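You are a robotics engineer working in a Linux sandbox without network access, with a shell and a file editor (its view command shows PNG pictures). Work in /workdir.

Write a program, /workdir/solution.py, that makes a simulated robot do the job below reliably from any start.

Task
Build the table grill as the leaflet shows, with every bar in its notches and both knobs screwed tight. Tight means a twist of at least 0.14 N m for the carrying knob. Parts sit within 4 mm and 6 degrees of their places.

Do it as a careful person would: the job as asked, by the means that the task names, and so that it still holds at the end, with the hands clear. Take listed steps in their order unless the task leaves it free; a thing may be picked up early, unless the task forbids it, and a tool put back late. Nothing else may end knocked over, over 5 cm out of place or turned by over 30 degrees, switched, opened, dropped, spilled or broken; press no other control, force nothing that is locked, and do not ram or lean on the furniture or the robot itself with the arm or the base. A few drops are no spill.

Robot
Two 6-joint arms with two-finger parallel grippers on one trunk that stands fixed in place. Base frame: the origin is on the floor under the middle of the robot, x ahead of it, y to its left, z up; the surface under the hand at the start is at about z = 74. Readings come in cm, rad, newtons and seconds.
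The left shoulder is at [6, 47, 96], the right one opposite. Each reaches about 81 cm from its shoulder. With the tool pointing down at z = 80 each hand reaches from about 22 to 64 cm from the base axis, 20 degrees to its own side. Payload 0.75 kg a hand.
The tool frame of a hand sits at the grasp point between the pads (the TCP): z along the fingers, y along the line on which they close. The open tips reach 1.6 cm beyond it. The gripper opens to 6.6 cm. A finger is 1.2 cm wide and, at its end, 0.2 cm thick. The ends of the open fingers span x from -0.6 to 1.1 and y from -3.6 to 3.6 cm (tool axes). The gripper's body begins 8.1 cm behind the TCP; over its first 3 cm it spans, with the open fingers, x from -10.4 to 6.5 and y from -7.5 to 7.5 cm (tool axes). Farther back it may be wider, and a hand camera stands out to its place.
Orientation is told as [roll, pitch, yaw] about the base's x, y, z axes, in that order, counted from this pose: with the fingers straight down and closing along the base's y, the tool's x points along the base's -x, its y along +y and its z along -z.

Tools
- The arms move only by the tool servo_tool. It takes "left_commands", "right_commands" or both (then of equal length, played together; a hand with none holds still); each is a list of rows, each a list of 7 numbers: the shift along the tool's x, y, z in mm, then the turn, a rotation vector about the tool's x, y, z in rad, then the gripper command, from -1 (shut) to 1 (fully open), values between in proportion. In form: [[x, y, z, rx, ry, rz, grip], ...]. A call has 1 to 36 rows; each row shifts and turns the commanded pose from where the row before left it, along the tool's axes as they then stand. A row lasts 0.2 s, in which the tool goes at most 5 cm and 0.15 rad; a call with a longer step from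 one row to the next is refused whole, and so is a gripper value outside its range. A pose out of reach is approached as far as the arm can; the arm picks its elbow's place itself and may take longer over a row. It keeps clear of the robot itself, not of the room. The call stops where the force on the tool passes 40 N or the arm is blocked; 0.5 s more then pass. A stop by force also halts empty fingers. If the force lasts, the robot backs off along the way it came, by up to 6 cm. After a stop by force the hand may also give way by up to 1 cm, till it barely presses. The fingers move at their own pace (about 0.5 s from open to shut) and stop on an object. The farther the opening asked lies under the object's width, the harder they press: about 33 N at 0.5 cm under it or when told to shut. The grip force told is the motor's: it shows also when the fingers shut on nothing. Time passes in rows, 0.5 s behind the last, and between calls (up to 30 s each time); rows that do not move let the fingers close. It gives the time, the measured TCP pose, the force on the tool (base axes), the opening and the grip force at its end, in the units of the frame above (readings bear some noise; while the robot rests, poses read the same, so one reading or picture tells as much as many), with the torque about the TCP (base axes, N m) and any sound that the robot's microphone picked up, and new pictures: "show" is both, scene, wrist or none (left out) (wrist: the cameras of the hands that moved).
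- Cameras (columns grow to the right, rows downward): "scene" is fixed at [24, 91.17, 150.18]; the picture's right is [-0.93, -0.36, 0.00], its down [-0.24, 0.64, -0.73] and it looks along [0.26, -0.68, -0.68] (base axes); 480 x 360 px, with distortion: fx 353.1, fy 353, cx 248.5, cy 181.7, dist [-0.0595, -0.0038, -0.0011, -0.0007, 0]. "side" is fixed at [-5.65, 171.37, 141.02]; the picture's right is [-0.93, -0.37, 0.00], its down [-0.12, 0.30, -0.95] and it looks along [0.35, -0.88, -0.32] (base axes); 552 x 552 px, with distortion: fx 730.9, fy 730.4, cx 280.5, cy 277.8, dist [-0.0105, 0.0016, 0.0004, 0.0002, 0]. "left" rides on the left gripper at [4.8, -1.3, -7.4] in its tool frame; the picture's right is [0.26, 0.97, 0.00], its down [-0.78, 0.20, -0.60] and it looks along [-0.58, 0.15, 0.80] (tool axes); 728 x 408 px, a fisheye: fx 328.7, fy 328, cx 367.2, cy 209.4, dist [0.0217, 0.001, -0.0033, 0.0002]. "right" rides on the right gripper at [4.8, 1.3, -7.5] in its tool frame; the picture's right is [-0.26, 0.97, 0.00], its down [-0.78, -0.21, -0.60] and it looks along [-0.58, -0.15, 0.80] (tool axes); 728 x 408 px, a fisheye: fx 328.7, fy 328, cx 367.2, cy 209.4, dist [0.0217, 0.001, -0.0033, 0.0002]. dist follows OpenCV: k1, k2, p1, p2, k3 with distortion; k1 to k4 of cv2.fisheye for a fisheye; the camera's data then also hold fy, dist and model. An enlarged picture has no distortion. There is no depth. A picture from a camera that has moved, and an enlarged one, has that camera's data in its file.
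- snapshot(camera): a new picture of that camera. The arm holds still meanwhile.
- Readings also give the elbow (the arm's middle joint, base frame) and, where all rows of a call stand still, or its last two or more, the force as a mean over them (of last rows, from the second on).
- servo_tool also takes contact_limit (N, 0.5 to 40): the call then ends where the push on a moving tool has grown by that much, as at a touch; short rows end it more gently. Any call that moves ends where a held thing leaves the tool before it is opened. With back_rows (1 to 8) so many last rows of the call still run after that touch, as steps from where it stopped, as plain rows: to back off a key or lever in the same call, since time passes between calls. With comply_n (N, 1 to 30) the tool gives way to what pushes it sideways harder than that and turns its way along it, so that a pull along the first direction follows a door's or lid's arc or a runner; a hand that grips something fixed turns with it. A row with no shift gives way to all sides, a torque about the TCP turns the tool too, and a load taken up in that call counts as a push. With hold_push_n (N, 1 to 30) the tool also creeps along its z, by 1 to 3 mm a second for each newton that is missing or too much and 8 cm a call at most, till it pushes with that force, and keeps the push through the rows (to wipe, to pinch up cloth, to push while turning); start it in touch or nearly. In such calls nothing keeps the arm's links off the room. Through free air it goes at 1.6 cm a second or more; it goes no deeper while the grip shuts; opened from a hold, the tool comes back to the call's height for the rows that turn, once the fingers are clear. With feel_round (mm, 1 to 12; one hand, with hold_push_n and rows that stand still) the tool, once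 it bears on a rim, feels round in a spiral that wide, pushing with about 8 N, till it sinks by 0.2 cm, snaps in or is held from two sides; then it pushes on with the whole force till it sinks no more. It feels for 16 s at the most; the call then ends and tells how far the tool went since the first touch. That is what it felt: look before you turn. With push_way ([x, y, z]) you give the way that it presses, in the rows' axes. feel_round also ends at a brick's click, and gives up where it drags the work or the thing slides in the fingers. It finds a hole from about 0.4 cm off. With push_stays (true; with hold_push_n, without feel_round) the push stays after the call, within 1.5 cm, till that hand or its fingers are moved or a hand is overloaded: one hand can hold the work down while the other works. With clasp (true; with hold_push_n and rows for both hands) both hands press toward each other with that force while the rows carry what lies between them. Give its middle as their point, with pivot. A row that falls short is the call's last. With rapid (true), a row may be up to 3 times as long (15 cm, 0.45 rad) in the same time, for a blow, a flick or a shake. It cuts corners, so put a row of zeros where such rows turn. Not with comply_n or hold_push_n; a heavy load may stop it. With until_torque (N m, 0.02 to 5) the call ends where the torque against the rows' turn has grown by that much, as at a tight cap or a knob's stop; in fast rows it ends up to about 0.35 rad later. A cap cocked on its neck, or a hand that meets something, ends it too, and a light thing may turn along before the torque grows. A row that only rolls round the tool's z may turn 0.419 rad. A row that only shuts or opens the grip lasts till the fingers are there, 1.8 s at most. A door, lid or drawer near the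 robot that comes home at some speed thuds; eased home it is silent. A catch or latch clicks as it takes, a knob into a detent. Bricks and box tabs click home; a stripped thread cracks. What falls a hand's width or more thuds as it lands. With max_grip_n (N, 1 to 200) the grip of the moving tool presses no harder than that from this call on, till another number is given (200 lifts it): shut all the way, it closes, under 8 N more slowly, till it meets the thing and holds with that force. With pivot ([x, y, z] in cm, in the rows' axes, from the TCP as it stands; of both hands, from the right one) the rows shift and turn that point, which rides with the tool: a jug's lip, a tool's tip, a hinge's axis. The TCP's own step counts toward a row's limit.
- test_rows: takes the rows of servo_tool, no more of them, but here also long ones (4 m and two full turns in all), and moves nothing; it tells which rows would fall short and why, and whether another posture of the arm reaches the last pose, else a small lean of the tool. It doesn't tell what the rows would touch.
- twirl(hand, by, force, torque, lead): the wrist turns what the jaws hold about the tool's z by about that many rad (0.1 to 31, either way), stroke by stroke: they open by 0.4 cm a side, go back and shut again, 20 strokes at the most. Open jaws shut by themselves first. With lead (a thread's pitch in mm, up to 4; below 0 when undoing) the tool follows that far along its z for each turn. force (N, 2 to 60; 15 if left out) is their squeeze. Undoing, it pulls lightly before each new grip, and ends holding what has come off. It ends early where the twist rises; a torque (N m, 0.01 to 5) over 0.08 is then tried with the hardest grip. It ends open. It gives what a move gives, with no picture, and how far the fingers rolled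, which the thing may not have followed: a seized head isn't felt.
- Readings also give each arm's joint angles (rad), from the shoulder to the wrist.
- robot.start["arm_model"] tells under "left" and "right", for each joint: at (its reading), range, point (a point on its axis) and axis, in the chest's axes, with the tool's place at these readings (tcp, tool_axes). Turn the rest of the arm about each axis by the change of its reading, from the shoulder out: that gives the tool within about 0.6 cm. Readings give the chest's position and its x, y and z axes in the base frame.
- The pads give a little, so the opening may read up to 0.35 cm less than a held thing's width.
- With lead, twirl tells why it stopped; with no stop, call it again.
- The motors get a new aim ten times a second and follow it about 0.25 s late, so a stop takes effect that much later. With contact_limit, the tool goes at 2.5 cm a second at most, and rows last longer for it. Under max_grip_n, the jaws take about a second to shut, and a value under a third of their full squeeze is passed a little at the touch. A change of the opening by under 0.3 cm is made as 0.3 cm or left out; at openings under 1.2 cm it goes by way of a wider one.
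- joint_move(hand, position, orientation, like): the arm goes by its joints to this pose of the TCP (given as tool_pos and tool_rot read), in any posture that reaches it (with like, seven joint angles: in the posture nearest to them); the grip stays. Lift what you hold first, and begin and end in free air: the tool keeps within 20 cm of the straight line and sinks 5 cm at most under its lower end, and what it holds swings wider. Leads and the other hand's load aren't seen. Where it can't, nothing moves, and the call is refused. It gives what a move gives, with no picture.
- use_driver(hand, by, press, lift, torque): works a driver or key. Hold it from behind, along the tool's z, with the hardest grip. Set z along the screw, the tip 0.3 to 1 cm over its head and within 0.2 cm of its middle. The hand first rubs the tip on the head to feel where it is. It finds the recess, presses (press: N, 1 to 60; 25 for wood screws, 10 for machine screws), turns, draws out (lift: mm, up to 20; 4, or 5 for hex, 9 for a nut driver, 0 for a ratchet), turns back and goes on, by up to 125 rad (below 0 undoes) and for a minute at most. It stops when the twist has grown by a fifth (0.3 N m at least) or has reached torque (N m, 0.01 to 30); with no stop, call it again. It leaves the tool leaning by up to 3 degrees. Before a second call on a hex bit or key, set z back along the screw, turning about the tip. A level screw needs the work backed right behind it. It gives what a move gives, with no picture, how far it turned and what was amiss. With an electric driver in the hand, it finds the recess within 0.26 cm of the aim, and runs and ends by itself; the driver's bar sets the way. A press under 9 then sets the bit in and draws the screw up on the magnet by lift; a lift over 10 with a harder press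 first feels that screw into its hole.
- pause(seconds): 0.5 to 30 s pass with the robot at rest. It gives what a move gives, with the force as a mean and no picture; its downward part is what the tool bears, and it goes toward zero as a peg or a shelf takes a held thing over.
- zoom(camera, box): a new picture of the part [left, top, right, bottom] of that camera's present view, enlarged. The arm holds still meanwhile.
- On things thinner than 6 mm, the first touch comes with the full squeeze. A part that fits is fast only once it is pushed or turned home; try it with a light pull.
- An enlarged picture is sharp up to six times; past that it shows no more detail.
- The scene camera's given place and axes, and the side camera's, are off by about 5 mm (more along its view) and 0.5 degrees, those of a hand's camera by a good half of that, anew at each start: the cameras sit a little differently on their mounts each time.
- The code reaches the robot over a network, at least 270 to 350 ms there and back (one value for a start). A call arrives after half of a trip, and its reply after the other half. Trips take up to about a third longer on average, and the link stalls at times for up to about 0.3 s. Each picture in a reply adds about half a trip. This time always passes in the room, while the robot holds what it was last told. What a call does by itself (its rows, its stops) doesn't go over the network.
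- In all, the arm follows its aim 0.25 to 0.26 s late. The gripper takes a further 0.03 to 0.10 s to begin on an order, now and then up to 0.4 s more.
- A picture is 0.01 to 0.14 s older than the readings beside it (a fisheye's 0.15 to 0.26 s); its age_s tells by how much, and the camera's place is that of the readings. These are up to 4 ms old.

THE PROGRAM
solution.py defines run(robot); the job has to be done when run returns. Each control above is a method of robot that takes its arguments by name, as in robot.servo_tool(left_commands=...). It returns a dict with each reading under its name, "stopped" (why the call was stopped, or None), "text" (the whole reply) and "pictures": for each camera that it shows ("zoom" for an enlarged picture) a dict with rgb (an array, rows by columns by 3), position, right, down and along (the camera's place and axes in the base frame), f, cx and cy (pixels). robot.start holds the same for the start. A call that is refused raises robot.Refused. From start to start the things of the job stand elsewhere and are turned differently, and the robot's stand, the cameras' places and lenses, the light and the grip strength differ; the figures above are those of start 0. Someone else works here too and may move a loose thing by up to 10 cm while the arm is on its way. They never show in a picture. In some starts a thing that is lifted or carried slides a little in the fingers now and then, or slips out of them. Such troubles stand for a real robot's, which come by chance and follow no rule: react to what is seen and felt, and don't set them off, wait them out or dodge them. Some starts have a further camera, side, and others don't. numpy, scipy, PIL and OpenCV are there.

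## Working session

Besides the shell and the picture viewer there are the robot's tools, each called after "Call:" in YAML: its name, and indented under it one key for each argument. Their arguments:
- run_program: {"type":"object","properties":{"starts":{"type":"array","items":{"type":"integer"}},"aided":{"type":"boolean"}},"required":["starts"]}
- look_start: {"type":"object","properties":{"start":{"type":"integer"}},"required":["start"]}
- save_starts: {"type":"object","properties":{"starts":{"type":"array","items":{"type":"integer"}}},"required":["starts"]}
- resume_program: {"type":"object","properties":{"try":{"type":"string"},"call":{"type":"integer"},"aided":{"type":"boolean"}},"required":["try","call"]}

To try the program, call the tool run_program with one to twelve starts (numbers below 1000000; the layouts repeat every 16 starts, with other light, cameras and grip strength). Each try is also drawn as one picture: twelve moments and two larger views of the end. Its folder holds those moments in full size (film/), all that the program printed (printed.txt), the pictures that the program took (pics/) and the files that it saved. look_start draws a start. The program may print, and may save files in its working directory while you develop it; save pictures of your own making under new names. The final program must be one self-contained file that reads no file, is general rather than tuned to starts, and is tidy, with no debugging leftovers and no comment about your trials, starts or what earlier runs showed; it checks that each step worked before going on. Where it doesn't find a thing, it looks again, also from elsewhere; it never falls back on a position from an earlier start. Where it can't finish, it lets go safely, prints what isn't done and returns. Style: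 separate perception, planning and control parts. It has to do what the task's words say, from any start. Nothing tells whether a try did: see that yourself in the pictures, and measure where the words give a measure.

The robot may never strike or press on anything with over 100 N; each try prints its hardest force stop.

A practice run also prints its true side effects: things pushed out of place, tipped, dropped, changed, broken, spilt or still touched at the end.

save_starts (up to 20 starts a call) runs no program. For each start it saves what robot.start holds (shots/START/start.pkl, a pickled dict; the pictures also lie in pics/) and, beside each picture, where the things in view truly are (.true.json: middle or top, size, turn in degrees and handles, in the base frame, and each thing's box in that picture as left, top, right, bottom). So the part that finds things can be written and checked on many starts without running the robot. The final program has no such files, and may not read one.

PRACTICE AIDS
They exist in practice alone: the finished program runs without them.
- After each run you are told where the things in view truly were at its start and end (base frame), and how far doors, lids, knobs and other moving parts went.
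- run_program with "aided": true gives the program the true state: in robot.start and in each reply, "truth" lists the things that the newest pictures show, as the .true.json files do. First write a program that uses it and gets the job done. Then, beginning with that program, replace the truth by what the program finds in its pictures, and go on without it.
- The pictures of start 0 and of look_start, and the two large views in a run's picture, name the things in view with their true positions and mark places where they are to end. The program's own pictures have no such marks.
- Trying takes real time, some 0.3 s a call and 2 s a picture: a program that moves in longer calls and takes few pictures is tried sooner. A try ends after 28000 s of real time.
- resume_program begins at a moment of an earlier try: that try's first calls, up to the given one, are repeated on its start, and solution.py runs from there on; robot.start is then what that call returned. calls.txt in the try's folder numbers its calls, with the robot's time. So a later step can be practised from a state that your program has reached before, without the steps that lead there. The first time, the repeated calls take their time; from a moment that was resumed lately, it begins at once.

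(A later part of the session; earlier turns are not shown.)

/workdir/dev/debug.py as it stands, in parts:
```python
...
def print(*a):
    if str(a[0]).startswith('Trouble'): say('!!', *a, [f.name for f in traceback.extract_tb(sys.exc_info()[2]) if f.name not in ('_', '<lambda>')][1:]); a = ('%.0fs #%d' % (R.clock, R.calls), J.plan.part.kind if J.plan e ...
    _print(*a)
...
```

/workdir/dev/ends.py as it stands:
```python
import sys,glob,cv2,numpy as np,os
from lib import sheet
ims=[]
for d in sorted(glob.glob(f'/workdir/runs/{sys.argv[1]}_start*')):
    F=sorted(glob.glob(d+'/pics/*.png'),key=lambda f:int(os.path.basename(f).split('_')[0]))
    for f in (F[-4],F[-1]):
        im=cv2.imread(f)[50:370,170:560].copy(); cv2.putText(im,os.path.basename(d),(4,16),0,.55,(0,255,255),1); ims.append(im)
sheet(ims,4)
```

View /workdir/v.png

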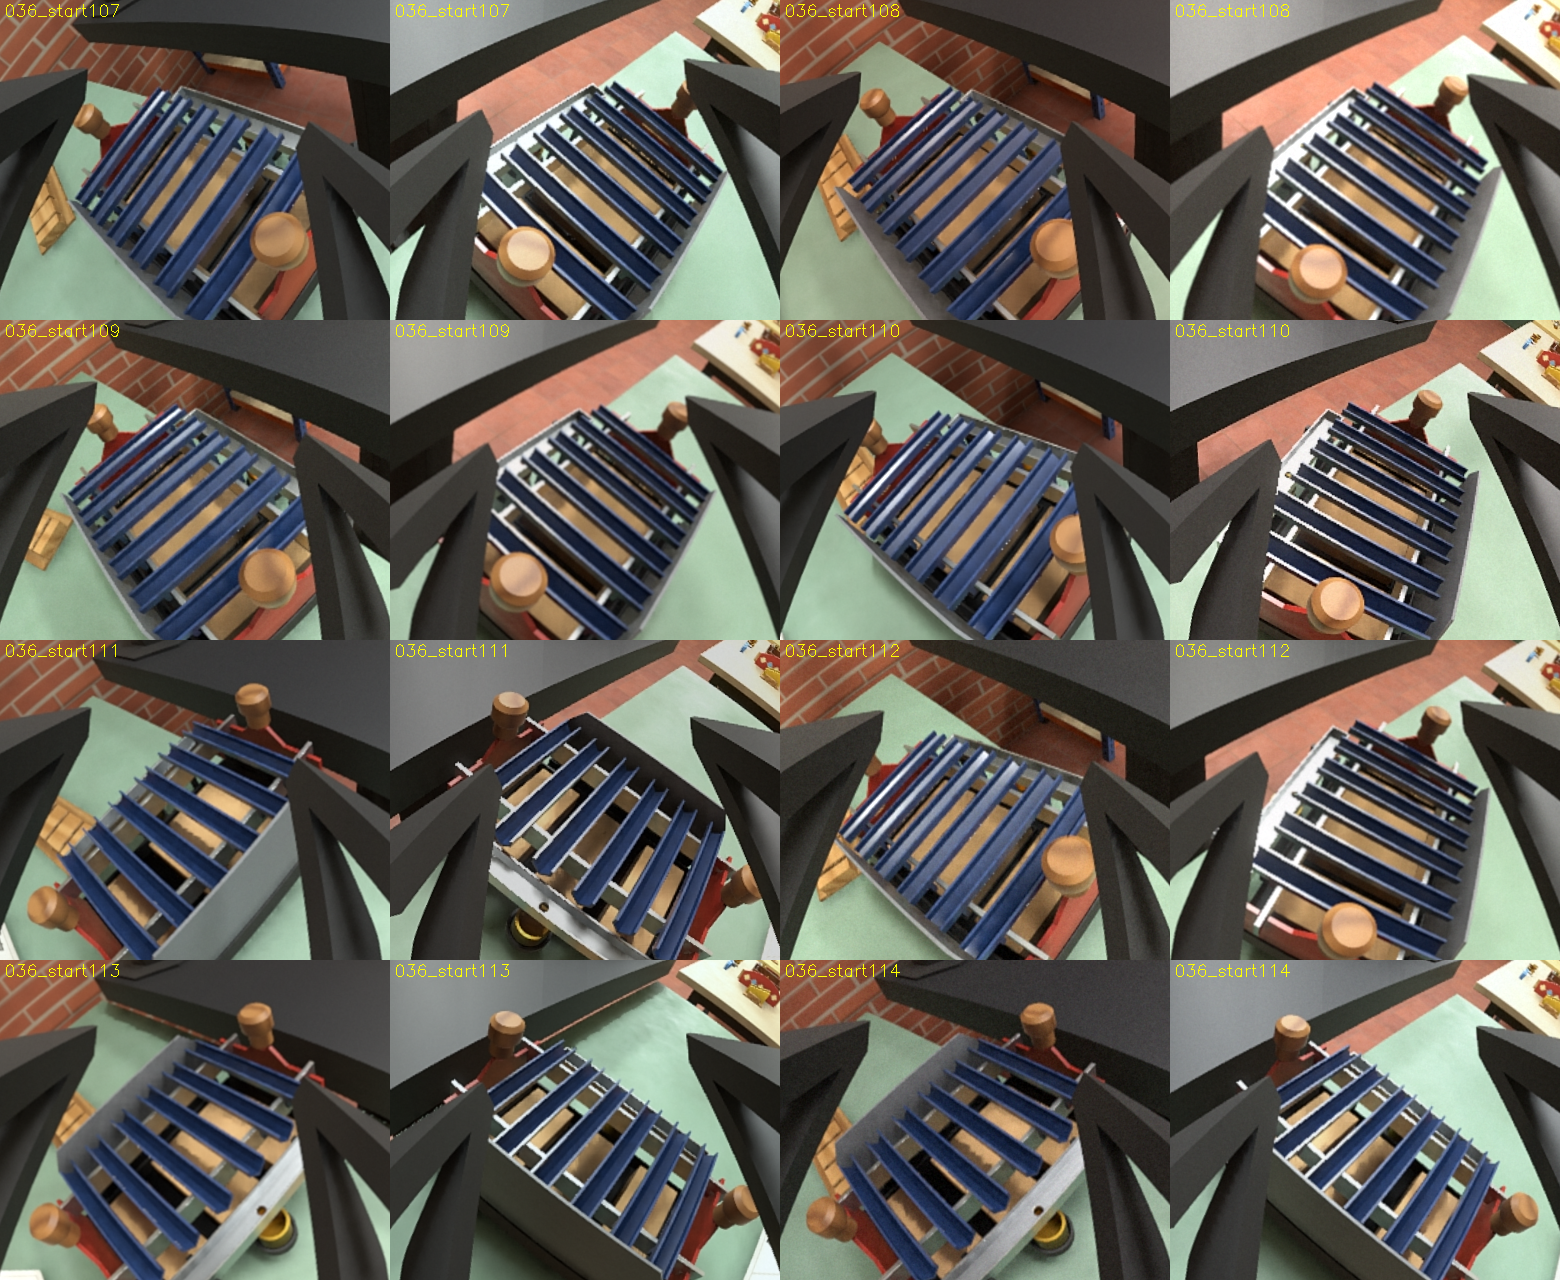

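Call:
run_program:
  starts: [115,116,117,118,119,120,121,122]

```text
start 115: the program ran to its end; ended at 2089 s after 1040 calls; force stops 0; side effects: none; picture: runs/037_start115/film.png
truly, at the start (base frame, cm): grill firebox middle [40.6, -1.7, 78.1], turned -89.0 degrees; fire brick middle [28.8, 47.0, 75.3], turned -161.0 degrees; fire brick middle [25.5, 33.0, 75.3], turned 91.0 degrees; fire brick middle [26.9, 16.7, 75.3], turned -99.0 degrees; end frame middle [40.0, -18.5, 80.4], turned 0.0 degrees; notched bearer middle [40.0, -27.1, 76.2], turned 0.0 degrees; end frame middle [40.0, -22.8, 80.4], turned 0.0 degrees; notched bearer middle [40.0, -31.1, 76.2], turned 0.0 degrees; grill bar middle [53.0, 37.9, 75.0], turned -90.0 degrees; grill bar middle [57.7, 45.5, 75.0], turned 92.0 degrees; grill bar middle [48.1, 32.6, 75.0], turned -80.0 degrees; grill bar middle [45.3, 27.1, 75.0], turned -89.0 degrees; grill bar middle [55.6, -7.5, 75.0], turned -175.0 degrees; grill bar middle [47.5, 18.3, 75.0], turned 110.0 degrees; grease cup middle [23.3, -12.7, 75.6], turned 45.0 degrees; grease gutter middle [59.2, -45.5, 74.8], turned 76.0 degrees
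truly, at the end (base frame, cm): grill firebox middle [36.7, 0.1, 78.1], turned -80.0 degrees; fire brick middle [36.8, 7.4, 77.7], turned 100.0 degrees; fire brick middle [38.0, 0.4, 77.7], turned -80.0 degrees; fire brick middle [39.1, -6.8, 77.7], turned -80.0 degrees; end frame middle [36.0, 12.2, 81.8], turned 9.0 degrees; notched bearer middle [42.7, 1.1, 83.3], turned -81.0 degrees; end frame middle [39.9, -11.6, 81.8], turned 9.0 degrees; notched bearer middle [33.3, -0.5, 83.3], turned 99.0 degrees; grill bar middle [37.8, 2.1, 84.3], turned 99.0 degrees; grill bar middle [38.4, -1.5, 84.3], turned 99.0 degrees; grill bar middle [39.0, -5.0, 84.3], turned -81.0 degrees; grill bar middle [37.2, 5.6, 84.3], turned 99.0 degrees; grill bar middle [39.5, -8.6, 84.3], turned 99.0 degrees; grill bar middle [36.6, 9.2, 84.3], turned -81.0 degrees; grease cup middle [29.0, -1.1, 78.0], turned -150.0 degrees; grease gutter middle [29.6, -1.1, 82.0], turned 100.0 degrees
Trouble: the arm was stopped: stopped in row 8 (right hand): the held thing left the tool; the commanded pose is now the measured one.
The grill is built.

start 116: the program ran to its end; ended at 2453 s after 1234 calls; force stops 0; side effects: none; picture: runs/037_start116/film.png
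truly, at the start (base frame, cm): grill firebox middle [54.5, -5.3, 78.1], turned -87.0 degrees; fire brick middle [40.1, 34.2, 75.3], turned 45.0 degrees; fire brick middle [39.9, 21.0, 75.3], turned -101.0 degrees; fire brick middle [34.7, 10.4, 75.3], turned -60.0 degrees; end frame middle [46.7, -24.6, 80.4], turned -1.0 degrees; notched bearer middle [46.5, -33.2, 76.2], turned -1.0 degrees; end frame middle [46.6, -28.9, 80.4], turned -1.0 degrees; notched bearer middle [46.4, -37.2, 76.2], turned -1.0 degrees; grill bar middle [64.0, 37.0, 75.0], turned -89.0 degrees; grill bar middle [58.8, 33.2, 75.0], turned -89.0 degrees; grill bar middle [55.4, 24.7, 75.0], turned -112.0 degrees; grill bar middle [61.1, 45.5, 75.0], turned -119.0 degrees; grill bar middle [57.1, 17.7, 75.0], turned -93.0 degrees; grill bar middle [54.0, 10.9, 75.0], turned -85.0 degrees; grease cup middle [30.3, 23.3, 75.6], turned 166.0 degrees; grease gutter middle [56.0, -48.9, 74.8], turned -6.0 degrees
truly, at the end (base frame, cm): grill firebox middle [37.2, -4.2, 78.1], turned -94.0 degrees; fire brick middle [38.5, -4.3, 77.7], turned -94.0 degrees; fire brick middle [39.1, 2.9, 77.7], turned 86.0 degrees; fire brick middle [37.8, -11.5, 77.7], turned -94.0 degrees; end frame middle [39.4, 7.7, 81.8], turned -5.0 degrees; notched bearer middle [33.7, -3.9, 83.3], turned 85.0 degrees; end frame middle [37.5, -16.3, 81.8], turned -5.0 degrees; notched bearer middle [43.2, -4.7, 83.3], turned -95.0 degrees; grill bar middle [38.5, -2.5, 84.3], turned -95.0 degrees; grill bar middle [37.8, -13.3, 84.3], turned 85.0 degrees; grill bar middle [38.9, 1.1, 84.3], turned -95.0 degrees; grill bar middle [38.3, -6.1, 84.4], turned -95.0 degrees; grill bar middle [38.1, -9.7, 84.4], turned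 -95.0 degrees; grill bar middle [39.2, 4.7, 84.3], turned -95.0 degrees; grease cup middle [29.4, -3.6, 78.0], turned 7.0 degrees; grease gutter middle [30.0, -3.5, 82.0], turned 86.0 degrees
Trouble: the arm was stopped: stopped in row 10 (right hand): the held thing left the tool; the commanded pose is now the measured one.
Trouble: the arm was stopped: stopped in row 6 (left hand): the held thing left the tool; the commanded pose is now the measured one.
The grill is built.

start 117: the program ran to its end; ended at 2201 s after 1085 calls; force stops 0; side effects: none; picture: runs/037_start117/film.png
truly, at the start (base frame, cm): grill firebox middle [54.3, -0.5, 78.1], turned -88.0 degrees; fire brick middle [43.3, 49.4, 75.3], turned 179.0 degrees; fire brick middle [40.4, 26.9, 75.3], turned -91.0 degrees; fire brick middle [34.6, 18.1, 75.3], turned -90.0 degrees; end frame middle [52.8, -17.9, 80.4], turned -10.0 degrees; notched bearer middle [51.3, -26.4, 76.2], turned -10.0 degrees; end frame middle [52.1, -22.2, 80.4], turned -10.0 degrees; notched bearer middle [50.6, -30.3, 76.2], turned -10.0 degrees; grill bar middle [64.7, 44.7, 75.0], turned 94.0 degrees; grill bar middle [50.6, 38.5, 75.0], turned -91.0 degrees; grill bar middle [37.3, 33.5, 75.0], turned 97.0 degrees; grill bar middle [57.8, 23.3, 75.0], turned -90.0 degrees; grill bar middle [64.7, 33.7, 75.0], turned -95.0 degrees; grill bar middle [58.1, 17.2, 75.0], turned -94.0 degrees; grease cup middle [32.5, 4.1, 75.6], turned -36.0 degrees; grease gutter middle [70.0, -46.3, 74.8], turned -7.0 degrees
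truly, at the end (base frame, cm): grill firebox middle [36.4, -2.3, 78.1], turned -88.0 degrees; fire brick middle [37.9, -9.4, 77.7], turned -88.0 degrees; fire brick middle [37.7, -2.4, 77.7], turned 92.0 degrees; fire brick middle [37.4, 4.9, 77.7], turned 92.0 degrees; end frame middle [37.1, 9.8, 81.8], turned 2.0 degrees; notched bearer middle [42.4, -2.1, 83.3], turned 92.0 degrees; end frame middle [38.1, -14.3, 81.8], turned 2.0 degrees; notched bearer middle [32.8, -2.5, 83.3], turned 92.0 degrees; grill bar middle [37.7, -0.5, 84.3], turned 92.0 degrees; grill bar middle [37.4, 3.1, 84.3], turned 92.0 degrees; grill bar middle [37.9, -7.7, 84.3], turned -88.0 degrees; grill bar middle [37.4, 6.7, 84.3], turned -88.0 degrees; grill bar middle [37.9, -11.3, 84.3], turned -88.0 degrees; grill bar middle [37.6, -4.1, 84.3], turned -88.0 degrees; grease cup middle [28.5, -2.7, 78.0], turned 55.0 degrees; grease gutter middle [29.2, -2.5, 82.0], turned 92.0 degrees
The grill is built.

start 118: the program ran to its end; ended at 2183 s after 1114 calls; force stops 0; side effects: none; picture: runs/037_start118/film.png
truly, at the start (base frame, cm): grill firebox middle [53.8, -0.5, 78.1], turned -91.0 degrees; fire brick middle [36.4, 31.5, 75.3], turned 27.0 degrees; fire brick middle [36.6, 47.1, 75.3], turned -82.0 degrees; fire brick middle [34.2, 10.0, 75.3], turned -154.0 degrees; end frame middle [55.0, -18.5, 80.4], turned 6.0 degrees; notched bearer middle [56.0, -27.0, 76.2], turned 6.0 degrees; end frame middle [55.5, -22.7, 80.4], turned 6.0 degrees; notched bearer middle [56.4, -31.0, 76.2], turned 6.0 degrees; grill bar middle [62.9, 42.7, 75.0], turned 83.0 degrees; grill bar middle [58.0, 36.6, 75.0], turned -86.0 degrees; grill bar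 middle [55.5, 32.6, 75.0], turned -90.0 degrees; grill bar middle [54.3, 27.3, 75.0], turned 94.0 degrees; grill bar middle [53.3, 54.5, 75.0], turned -56.0 degrees; grill bar middle [55.3, 18.1, 75.0], turned -110.0 degrees; grease cup middle [37.4, -24.4, 75.6], turned -29.0 degrees; grease gutter middle [46.4, -43.9, 74.8], turned 159.0 degrees
truly, at the end (base frame, cm): grill firebox middle [37.1, -0.2, 78.1], turned -83.0 degrees; fire brick middle [37.5, 7.1, 77.7], turned -83.0 degrees; fire brick middle [38.4, -0.1, 77.7], turned 96.0 degrees; fire brick middle [39.2, -7.2, 77.7], turned 97.0 degrees; end frame middle [37.0, 11.9, 81.8], turned 6.0 degrees; notched bearer middle [43.1, 0.5, 83.3], turned 96.0 degrees; end frame middle [39.7, -12.1, 81.8], turned 6.0 degrees; notched bearer middle [33.6, -0.6, 83.3], turned 96.0 degrees; grill bar middle [37.4, 8.9, 84.3], turned 96.0 degrees; grill bar middle [39.3, -9.0, 84.3], turned -84.0 degrees; grill bar middle [38.2, 1.7, 84.3], turned -84.0 degrees; grill bar middle [39.1, -5.4, 84.3], turned 96.0 degrees; grill bar middle [37.8, 5.3, 84.3], turned 96.0 degrees; grill bar middle [38.6, -1.9, 84.3], turned -84.0 degrees; grease cup middle [29.3, -1.1, 78.0], turned 60.0 degrees; grease gutter middle [29.8, -1.0, 82.0], turned -83.0 degrees
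The grill is built.

start 119: the program ran to its end; ended at 1977 s after 1027 calls; force stops 0; side effects: none; picture: runs/037_start119/film.png
truly, at the start (base frame, cm): grill firebox middle [39.8, 4.4, 78.1], turned -94.0 degrees; fire brick middle [30.5, 43.5, 75.3], turned -81.0 degrees; fire brick middle [29.3, 31.3, 75.3], turned -112.0 degrees; fire brick middle [28.8, 22.3, 75.3], turned -91.0 degrees; end frame middle [30.9, -16.1, 80.4], turned 8.0 degrees; notched bearer middle [32.1, -24.6, 76.2], turned 8.0 degrees; end frame middle [31.5, -20.4, 80.4], turned 8.0 degrees; notched bearer middle [32.6, -28.6, 76.2], turned 8.0 degrees; grill bar middle [63.1, 53.9, 75.0], turned -41.0 degrees; grill bar middle [48.5, 46.2, 75.0], turned -64.0 degrees; grill bar middle [45.6, 38.6, 75.0], turned -85.0 degrees; grill bar middle [61.9, 28.0, 75.0], turned 52.0 degrees; grill bar middle [45.3, 29.9, 75.0], turned -85.0 degrees; grill bar middle [44.0, 22.8, 75.0], turned -77.0 degrees; grease cup middle [21.3, 15.5, 75.6], turned 11.0 degrees; grease gutter middle [35.3, -42.8, 74.8], turned 28.0 degrees
truly, at the end (base frame, cm): grill firebox middle [33.1, 1.9, 78.1], turned -78.0 degrees; fire brick middle [35.8, -4.9, 77.7], turned 102.0 degrees; fire brick middle [34.4, 2.1, 77.7], turned 102.0 degrees; fire brick middle [32.9, 9.1, 77.7], turned 102.0 degrees; end frame middle [36.7, -9.7, 81.8], turned 12.0 degrees; notched bearer middle [39.0, 3.1, 83.3], turned -78.0 degrees; end frame middle [31.8, 13.9, 81.8], turned 11.0 degrees; notched bearer middle [29.5, 1.2, 83.3], turned 102.0 degrees; grill bar middle [36.2, -6.7, 84.3], turned -79.0 degrees; grill bar middle [33.2, 7.4, 84.3], turned 101.0 degrees; grill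 bar middle [32.5, 11.0, 84.3], turned 101.0 degrees; grill bar middle [35.5, -3.1, 84.3], turned 101.0 degrees; grill bar middle [34.6, 0.4, 84.3], turned 101.0 degrees; grill bar middle [34.0, 3.9, 84.3], turned 101.0 degrees; grease cup middle [25.5, 0.3, 78.0], turned -177.0 degrees; grease gutter middle [26.0, 0.5, 82.0], turned -78.0 degrees
The grill is built.

start 120: the program ran to its end; ended at 2073 s after 1043 calls; force stops 0; side effects: none; picture: runs/037_start120/film.png
truly, at the start (base frame, cm): grill firebox middle [49.4, -11.1, 78.1], turned -87.0 degrees; fire brick middle [35.3, 32.0, 75.3], turned 139.0 degrees; fire brick middle [34.8, 18.6, 75.3], turned -99.0 degrees; fire brick middle [34.9, 8.1, 75.3], turned -80.0 degrees; end frame middle [39.2, -33.2, 80.4], turned 26.0 degrees; notched bearer middle [43.0, -40.9, 76.2], turned 26.0 degrees; end frame middle [41.1, -37.0, 80.4], turned 26.0 degrees; notched bearer middle [44.7, -44.5, 76.2], turned 26.0 degrees; grill bar middle [65.6, 37.2, 75.0], turned -103.0 degrees; grill bar middle [51.8, 29.3, 75.0], turned -85.0 degrees; grill bar middle [54.8, 22.3, 75.0], turned -84.0 degrees; grill bar middle [50.9, 16.7, 75.0], turned -89.0 degrees; grill bar middle [50.2, 12.3, 75.0], turned -90.0 degrees; grill bar middle [53.8, 5.1, 75.0], turned -92.0 degrees; grease cup middle [34.4, -12.4, 75.6], turned 132.0 degrees; grease gutter middle [50.5, -64.2, 74.8], turned -163.0 degrees
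truly, at the end (base frame, cm): grill firebox middle [36.3, -11.2, 78.1], turned -174.0 degrees; fire brick middle [29.3, -13.3, 77.7], turned -173.0 degrees; fire brick middle [36.4, -12.4, 77.7], turned 6.0 degrees; fire brick middle [43.6, -11.6, 77.7], turned 6.0 degrees; end frame middle [24.5, -13.8, 81.8], turned 96.0 degrees; notched bearer middle [36.9, -17.2, 83.3], turned 7.0 degrees; end frame middle [48.4, -11.1, 81.8], turned -84.0 degrees; notched bearer middle [35.9, -7.7, 83.3], turned 7.0 degrees; grill bar middle [27.5, -13.6, 84.3], turned -174.0 degrees; grill bar middle [45.4, -11.5, 84.3], turned -174.0 degrees; grill bar middle [31.1, -13.1, 84.4], turned -174.0 degrees; grill bar middle [34.6, -12.6, 84.4], turned -174.0 degrees; grill bar middle [41.8, -11.8, 84.4], turned -174.0 degrees; grill bar middle [38.2, -12.2, 84.4], turned -174.0 degrees; grease cup middle [35.4, -3.3, 78.0], turned 16.0 degrees; grease gutter middle [35.5, -3.9, 82.0], turned 7.0 degrees
Trouble: the arm was stopped: stopped in row 6 (right hand): the held thing left the tool; the commanded pose is now the measured one.
The grill is built.

start 121: the program ran to its end; ended at 1857 s after 951 calls; force stops 0; side effects: none; picture: runs/037_start121/film.png
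truly, at the start (base frame, cm): grill firebox middle [48.9, -3.5, 78.1], turned -99.0 degrees; fire brick middle [33.3, 33.3, 75.3], turned 93.0 degrees; fire brick middle [35.3, 24.7, 75.3], turned -95.0 degrees; fire brick middle [29.9, 15.0, 75.3], turned 94.0 degrees; end frame middle [52.7, -23.6, 80.4], turned 4.0 degrees; notched bearer middle [53.2, -32.2, 76.2], turned 4.0 degrees; end frame middle [52.9, -27.9, 80.4], turned 4.0 degrees; notched bearer middle [53.4, -36.2, 76.2], turned 4.0 degrees; grill bar middle [53.6, 34.0, 75.0], turned -84.0 degrees; grill bar middle [53.1, 23.0, 75.0], turned 79.0 degrees; grill bar middle [51.7, 29.0, 75.0], turned -88.0 degrees; grill bar middle [48.7, 47.8, 75.0], turned -150.0 degrees; grill bar middle [50.5, 18.2, 75.0], turned -90.0 degrees; grill bar middle [52.5, 13.7, 75.0], turned -90.0 degrees; grease cup middle [31.6, -2.0, 75.6], turned -97.0 degrees; grease gutter middle [58.3, -47.9, 74.8], turned -167.0 degrees
truly, at the end (base frame, cm): grill firebox middle [32.6, 0.0, 78.1], turned -85.0 degrees; fire brick middle [34.5, -7.1, 77.7], turned -84.0 degrees; fire brick middle [33.2, 7.2, 77.7], turned 96.0 degrees; fire brick middle [33.9, 0.1, 77.7], turned -84.0 degrees; end frame middle [32.7, 12.1, 81.8], turned 5.0 degrees; notched bearer middle [38.7, 0.6, 83.3], turned 95.0 degrees; end frame middle [35.0, -11.9, 81.8], turned 5.0 degrees; notched bearer middle [29.1, -0.3, 83.3], turned 95.0 degrees; grill bar middle [33.5, 5.5, 84.3], turned 95.0 degrees; grill bar middle [33.0, 9.1, 84.3], turned 95.0 degrees; grill bar middle [33.8, 1.9, 84.3], turned 95.0 degrees; grill bar middle [34.7, -8.8, 84.3], turned -85.0 degrees; grill bar middle [34.1, -1.7, 84.3], turned -85.0 degrees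; grill bar middle [34.5, -5.2, 84.3], turned -85.0 degrees; grease cup middle [24.7, -0.7, 78.0], turned -111.0 degrees; grease gutter middle [25.4, -0.6, 82.0], turned -85.0 degrees
The grill is built.

start 122: the program ran to its end; ended at 2091 s after 1054 calls; force stops 0; side effects: none; picture: runs/037_start122/film.png
truly, at the start (base frame, cm): grill firebox middle [47.5, -2.8, 78.1], turned -177.0 degrees; fire brick middle [34.9, 27.8, 75.3], turned -87.0 degrees; fire brick middle [30.9, 19.9, 75.3], turned -93.0 degrees; fire brick middle [33.5, 12.0, 75.3], turned -90.0 degrees; end frame middle [39.3, -25.4, 80.4], turned 2.0 degrees; notched bearer middle [39.6, -34.0, 76.2], turned 2.0 degrees; end frame middle [39.5, -29.7, 80.4], turned 2.0 degrees; notched bearer middle [39.8, -38.0, 76.2], turned 2.0 degrees; grill bar middle [52.6, 40.8, 75.0], turned -116.0 degrees; grill bar middle [57.8, 30.8, 75.0], turned -89.0 degrees; grill bar middle [51.0, 24.1, 75.0], turned 84.0 degrees; grill bar middle [41.5, 43.4, 75.0], turned -12.0 degrees; grill bar middle [50.5, 18.2, 75.0], turned -90.0 degrees; grill bar middle [51.3, 10.5, 75.0], turned 88.0 degrees; grease cup middle [30.1, -8.0, 75.6], turned -102.0 degrees; grease gutter middle [43.6, -53.3, 74.8], turned 38.0 degrees
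truly, at the end (base frame, cm): grill firebox middle [36.7, -8.3, 78.1], turned -177.0 degrees; fire brick middle [36.6, -9.5, 77.7], turned 3.0 degrees; fire brick middle [29.6, -10.0, 77.7], turned 3.0 degrees; fire brick middle [43.9, -9.3, 77.7], turned -177.0 degrees; end frame middle [24.7, -10.2, 81.8], turned 92.0 degrees; notched bearer middle [37.0, -14.4, 83.3], turned 3.0 degrees; end frame middle [48.8, -9.0, 81.8], turned -88.0 degrees; notched bearer middle [36.5, -4.8, 83.3], turned -177.0 degrees; grill bar middle [27.7, -10.2, 84.3], turned -177.0 degrees; grill bar middle [34.9, -9.7, 84.3], turned -177.0 degrees; grill bar middle [31.3, -10.0, 84.3], turned 3.0 degrees; grill bar middle [45.7, -9.1, 84.3], turned -177.0 degrees; grill bar middle [38.5, -9.6, 84.3], turned -177.0 degrees; grill bar middle [42.1, -9.4, 84.3], turned 3.0 degrees; grease cup middle [36.3, -0.4, 78.0], turned 82.0 degrees; grease gutter middle [36.3, -1.1, 82.0], turned -177.0 degrees
Trouble: the right arm finds no free way.
The grill is built.
```

```bash
cd /workdir/dev; export OMP_NUM_THREADS=1; python3 ends.py 037
cat > tol.py <<'E'
import numpy as np
from scipy.optimize import least_squares
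# true end places copied from the replies: firebox (x,y,yaw); bricks; frames; bearers; bars; cup; gutter
D={107:"36.6 -5.6 -94|38.3 1.5 37.9 -5.6 37.3 -12.9|38.6 6.3 37.0 -17.7|33.0 -5.4 42.6 -6.0|37.5 -11.1 38.5 3.3 37.2 -14.7 37.9 -3.9 38.3 -0.3 37.8 -7.5|28.8 -5.0|29.3 -5.0",
108:"36.4 -1.8 -85|37.2 5.5 37.7 -1.7 38.2 -8.8|36.7 10.3 38.5 -13.8|42.4 -1.4 32.9 -2.1|38.2 -7.1 37.3 3.6 37.5 0.0 38.4 -10.7 36.9 7.2 37.8 -3.5|28.6 -2.4|29.2 -2.4",
109:"35.3 -6.1 -92|36.6 -6.2 36.9 1.0 36.3 -13.4|36.1 -18.2 37.1 5.9|31.8 -5.9 41.4 -6.4|37.1 2.8 36.4 -11.6 36.1 -15.2 36.9 -0.8 36.7 -4.4 36.6 -8.0|27.5 -5.7|28.1 -5.9",
110:"36.8 3.2 -75|38.0 3.6 39.9 -3.5 36.1 10.5|34.9 15.2 41.0 -8.1|42.7 4.7 33.4 2.3|37.5 5.2 38.6 1.8 36.7 8.7 35.7 12.2 40.4 -5.2 39.4 -1.7|29.2 1.2|29.8 1.4",
111:"34.4 -9.2 2|34.4 -7.9 27.2 -8.2 41.5 -7.7|22.3 -8.5 46.4 -7.5|34.5 -12.8 34.2 -3.2|39.7 -7.8 32.6 -8.1 36.2 -8.0 29.0 -8.4 25.4 -8.5 43.3 -7.7|34.7 -17.1|34.7 -16.4",
112:"37.3 1.9 -75|40.4 -4.7 38.6 2.2 36.8 9.2|41.6 -9.4 35.5 13.9|43.2 3.4 34.0 1.0|40.8 -6.5 40.0 -3.0 38.1 4.0 36.3 10.9 37.2 7.5 39.0 0.5|29.7 -0.1|30.3 0.1",
113:"34.0 -6.4 -178|26.9 -7.8 34.1 -7.6 41.2 -7.4|22.0 -8.0 46.1 -7.3|34.0 -2.9 34.2 -12.4|43.1 -7.4 35.9 -7.7 39.5 -7.5 28.7 -7.8 25.1 -8.1 32.3 -7.8|33.8 1.5|33.8 0.9",
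114:"34.3 -6.3 180|41.5 -7.6 34.4 -7.5 27.2 -7.5|46.4 -7.5 22.3 -7.6|34.4 -2.8 34.3 -12.3|36.1 -7.5 28.9 -7.6 32.5 -7.6 25.3 -7.7 43.3 -7.7 39.7 -7.5|34.4 1.6|34.3 1.0",
115:"36.7 0.1 -80|36.8 7.4 38.0 0.4 39.1 -6.8|36.0 12.2 39.9 -11.6|42.7 1.1 33.3 -0.5|37.8 2.1 38.4 -1.5 39.0 -5.0 37.2 5.6 39.5 -8.6 36.6 9.2|29.0 -1.1|29.6 -1.1",
116:"37.2 -4.2 -94|38.5 -4.3 39.1 2.9 37.8 -11.5|39.4 7.7 37.5 -16.3|33.7 -3.9 43.2 -4.7|38.5 -2.5 37.8 -13.3 38.9 1.1 38.3 -6.1 38.1 -9.7 39.2 4.7|29.4 -3.6|30.0 -3.5",
117:"36.4 -2.3 -88|37.9 -9.4 37.7 -2.4 37.4 4.9|37.1 9.8 38.1 -14.3|42.4 -2.1 32.8 -2.5|37.7 -0.5 37.4 3.1 37.9 -7.7 37.4 6.7 37.9 -11.3 37.6 -4.1|28.5 -2.7|29.2 -2.5",
118:"37.1 -0.2 -83|37.5 7.1 38.4 -0.1 39.2 -7.2|37.0 11.9 39.7 -12.1|43.1 0.5 33.6 -0.6|37.4 8.9 39.3 -9.0 38.2 1.7 39.1 -5.4 37.8 5.3 38.6 -1.9|29.3 -1.1|29.8 -1.0",
119:"33.1 1.9 -78|35.8 -4.9 34.4 2.1 32.9 9.1|36.7 -9.7 31.8 13.9|39.0 3.1 29.5 1.2|36.2 -6.7 33.2 7.4 32.5 11.0 35.5 -3.1 34.6 0.4 34.0 3.9|25.5 0.3|26.0 0.5",
120:"36.3 -11.2 -174|29.3 -13.3 36.4 -12.4 43.6 -11.6|24.5 -13.8 48.4 -11.1|36.9 -17.2 35.9 -7.7|27.5 -13.6 45.4 -11.5 31.1 -13.1 34.6 -12.6 41.8 -11.8 38.2 -12.2|35.4 -3.3|35.5 -3.9",
121:"32.6 0.0 -85|34.5 -7.1 33.2 7.2 33.9 0.1|32.7 12.1 35.0 -11.9|38.7 0.6 29.1 -0.3|33.5 5.5 33.0 9.1 33.8 1.9 34.7 -8.8 34.1 -1.7 34.5 -5.2|24.7 -0.7|25.4 -0.6",
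122:"36.7 -8.3 -177|36.6 -9.5 29.6 -10.0 43.9 -9.3|24.7 -10.2 48.8 -9.0|37.0 -14.4 36.5 -4.8|27.7 -10.2 34.9 -9.7 31.3 -10.0 45.7 -9.1 38.5 -9.6 42.1 -9.4|36.3 -0.4|36.3 -1.1"}
S={'brick':[(-7.2,0),(0,0),(7.2,0)],'frame':[(-12.05,0),(12.05,0)],'bearer':[(0,4.8),(0,-4.8)],'bar':[(x,0) for x in (-9,-5.4,-1.8,1.8,5.4,9)],'cup':[(0,-9.1)],'gutter':[(0,-8.5)]}
for s,t in D.items():
    P=[np.array(p.split(),float) for p in t.split('|')]; x,y,a=P[0]; a=np.radians(a); R=np.array([[np.cos(a),-np.sin(a)],[np.sin(a),np.cos(a)]])
    print(s,*['%s %.1f'%(k,10*max(np.linalg.norm(((p.reshape(-1,2)-(x,y))@R-(0,1.26))-q,axis=1).min() for q in S[k])) for k,p in zip(S,P[1:])])
E
python3 tol.py; cmp ../solution.py final_v1.py && echo same
```

```text
107 brick 1.0 frame 1.0 bearer 0.8 bar 0.8 cup 0.6 gutter 1.2
108 brick 1.7 frame 2.3 bearer 1.3 bar 1.5 cup 0.8 gutter 0.3
109 brick 1.0 frame 1.2 bearer 1.0 bar 2.3 cup 1.3 gutter 0.6
110 brick 0.8 frame 1.4 bearer 0.8 bar 1.2 cup 0.4 gutter 0.7
111 brick 0.6 frame 1.4 bearer 0.7 bar 2.7 cup 0.7 gutter 0.6
112 brick 1.5 frame 1.1 bearer 1.2 bar 1.1 cup 0.4 gutter 0.7
113 brick 1.2 frame 0.8 bearer 1.3 bar 1.4 cup 1.0 gutter 0.8
114 brick 1.2 frame 0.8 bearer 1.1 bar 1.4 cup 1.2 gutter 0.6
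115 brick 1.1 frame 1.5 bearer 0.9 bar 2.2 cup 1.6 gutter 0.6
116 brick 1.6 frame 1.2 bearer 0.9 bar 1.2 cup 0.6 gutter 2.0
117 brick 1.5 frame 1.4 bearer 1.0 bar 1.3 cup 1.4 gutter 0.6
118 brick 0.7 frame 1.5 bearer 0.4 bar 1.5 cup 0.6 gutter 1.4
119 brick 1.2 frame 1.6 bearer 1.4 bar 1.1 cup 0.7 gutter 1.1
120 brick 1.0 frame 1.0 bearer 0.4 bar 2.1 cup 1.3 gutter 1.1
121 brick 0.9 frame 1.1 bearer 1.0 bar 1.9 cup 0.9 gutter 0.3
122 brick 1.8 frame 0.7 bearer 0.5 bar 1.9 cup 0.7 gutter 0.4
same
```

View /workdir/v.png

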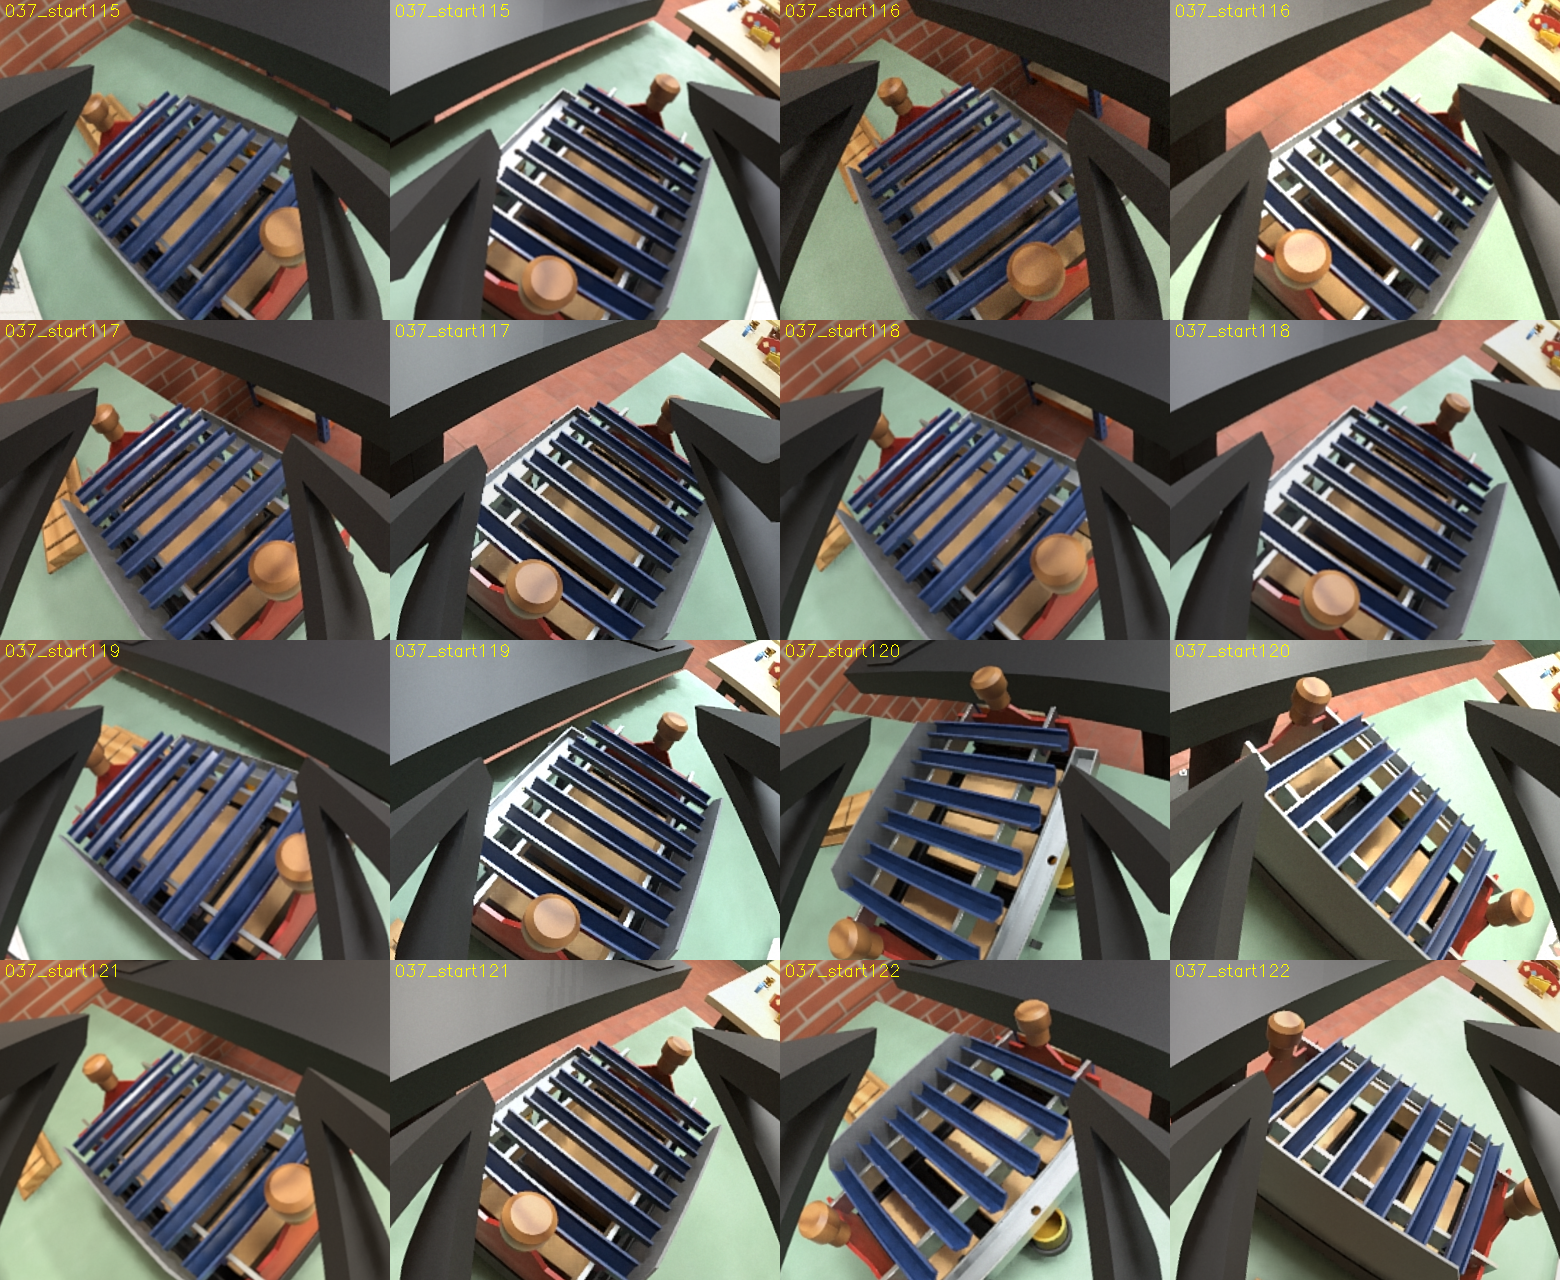

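View /workdir/runs/037_start122/film.png

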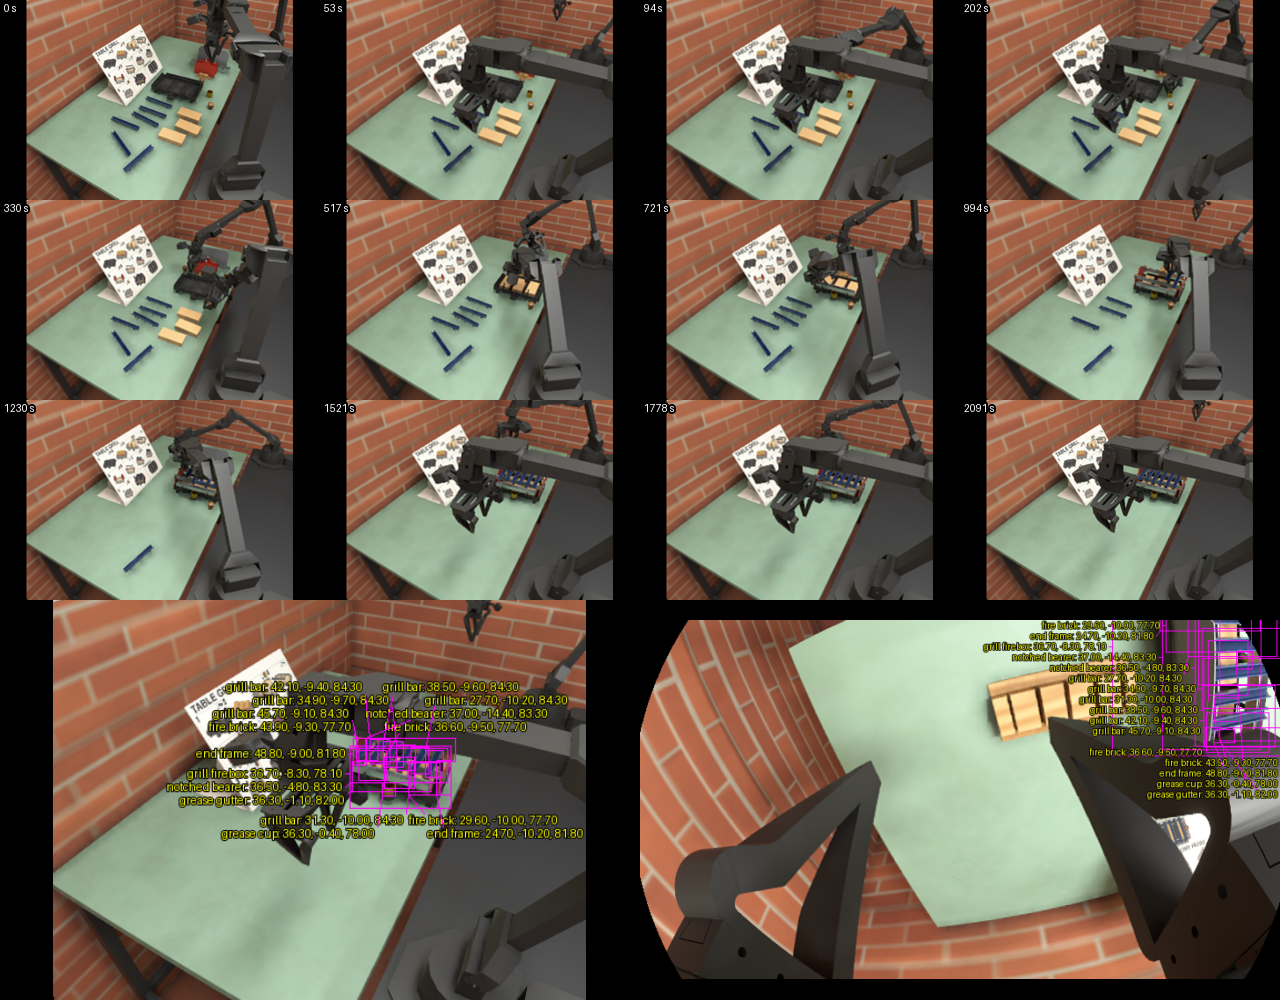

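```bash
cd /workdir/runs; for r in 037_start122 036_start108; do echo $r; awk '{c=($4=="snapshot")?"S":($4=="zoom")?"Z":"."; printf "%s", c; if (NR%150==0) printf " %s\n", $2}' $r/calls.txt; echo; done; grep -h Trouble 036_*/printed.txt 037_*/printed.txt | sed 's/stopped in row [0-9]* ([a-z]* hand)//' | sort | uniq -c; grep -l "left the tool" 036_*/printed.txt 037_*/printed.txt | wc -l; cd ..; grep -n "open(\|pickle\|truth\|print(\|import " solution.py; grep -n -i "#.*\(start\|trial\|run \|earlier\|debug\)" solution.py; cmp solution.py runs/037_start122/solution.py && cmp solution.py runs/036_start107/solution.py && echo identical
```

```text
037_start122
..S.S.S.S.S.S.S.S.S.S.S..S.S.S.S.S.S.S.S.S.S.S..S..S...................S...................S........S................S.S............SZ...SZ....SZ..SZ. 393.0
.S..........SZ...SZ........SZ..SZ..S...........SZ...SZ........SZ..SZ.S...........SZ...SZ......SZ..SZ..S...........SZ...SZ....SZ..SZ..S..........SZ...S 679.5
Z......SZ..SZ..S..........SZ...SZ......SZ..SZ..S............SZ...SZ.....SZ..SZ..S.........SZ...SZ.....SZ..SZ.S..............SZ...SZ.......SZ..SZ..S... 971.8
........SZ...SZ.......SZ..SZ..S.............SZ...SZ.....SZ..SZ..S..........SZ...SZ.............SZ..SZ..S...........SZ...SZ.......SZ..SZ..S..........SZ 1294.1
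...SZ.......SZ..SZ.S...........SZ...SZ..........SZ..SZ...S............S.S.S.S.S.S.S.S.S..SZ...SZ......SZ..SZ...S.........S.S.S...............S.S.S.... 1590.9
.S.S.S.......S.S.S.........S.S.S...........S.S.S...........S.S.S.............S.S.S............................................S..........SZ...SZ....SZ 1826.5
..SZ..S.........S.S.S.......S.S.S.....S.S.S.........S.S.S.......S.S.S.........S.S.S.........S.S.S...........S.S.S.........................S.S.S...S.S. 2074.2
S...
036_start108
..S.S.S.S.S.S.S.S.S.S.S..S.S.S.S.S.S.S.S.S.S.S..S..S.S.S.S.S.S.S.S.S.S.S..S.S.S.S.S.S.S.S.S.S.S..S.S...................S...................S........S. 370.7
............S.S...........SZ...SZ....SZ..SZ..S.............SZ...SZ......SZ..SZ.S.............SZ...SZ....SZ..SZ..S...........SZ...SZ....SZ..SZ..S...... 694.5
.....SZ...SZ....SZ..SZ...S..........SZ...SZ....SZ..SZ..S...........SZ...SZ......SZ..SZ..S..........SZ...SZ......SZ..SZ..S...........SZ...SZ.....SZ..SZ 1000.1
..S............SZ...SZ...........SZ..SZ.S..............SZ...SZ.....SZ..SZ..S..........SZ...SZ.......SZ..SZ..S...........SZ...SZ...........SZ..SZ..S... 1289.8
.......SZ...SZ.......SZ..SZ..S...........SZ...SZ.........SZ...SZ.........SZ..SZ..S...........SZ...SZ.....SZ..SZ.S............SZ...SZ...........SZ..SZ. 1584.4
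S............SZ...SZ........SZ..SZ.S..............SZ...SZ......SZ..SZ..S.........S.S.S...............S.S.S...................S.S.S.....S.S.S.......... 1861.2
.......S.S.S.........S.S.S.........S.S.S.............S.S.S................S...............SZ...SZ....SZ..SZ...S.........S.S.S...........S.S.S.....S.S. 2124.4
S.........S.S.S.................S.S.S.....S.S.S...............S.S.S.........S.S.S..................S.S.S...S.S.S...
     10 Trouble: the arm was stopped: : the held thing left the tool; the commanded pose is now the measured one.
      1 Trouble: the fingers do not get round the bar.
      2 Trouble: the fingers do not get round the bearer.
      1 Trouble: the firebox has been moved.
      1 Trouble: the right arm finds no free way.
7
10:import itertools
11:import math
12:from dataclasses import dataclass, field, replace
13:from functools import lru_cache
15:import cv2
16:import numpy as np
17:from numpy.linalg import inv
18:from scipy import ndimage
19:from scipy.optimize import linear_sum_assignment
20:from scipy.spatial.distance import cdist
21:from scipy.spatial.transform import Rotation
2625:                print(f"Trouble: {trouble}.")
2640:                print(f"Trouble: {trouble}.")
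2648:    print("Not done: " + ", ".join(undone) + "." if undone else "The grill is built.")
identical
```

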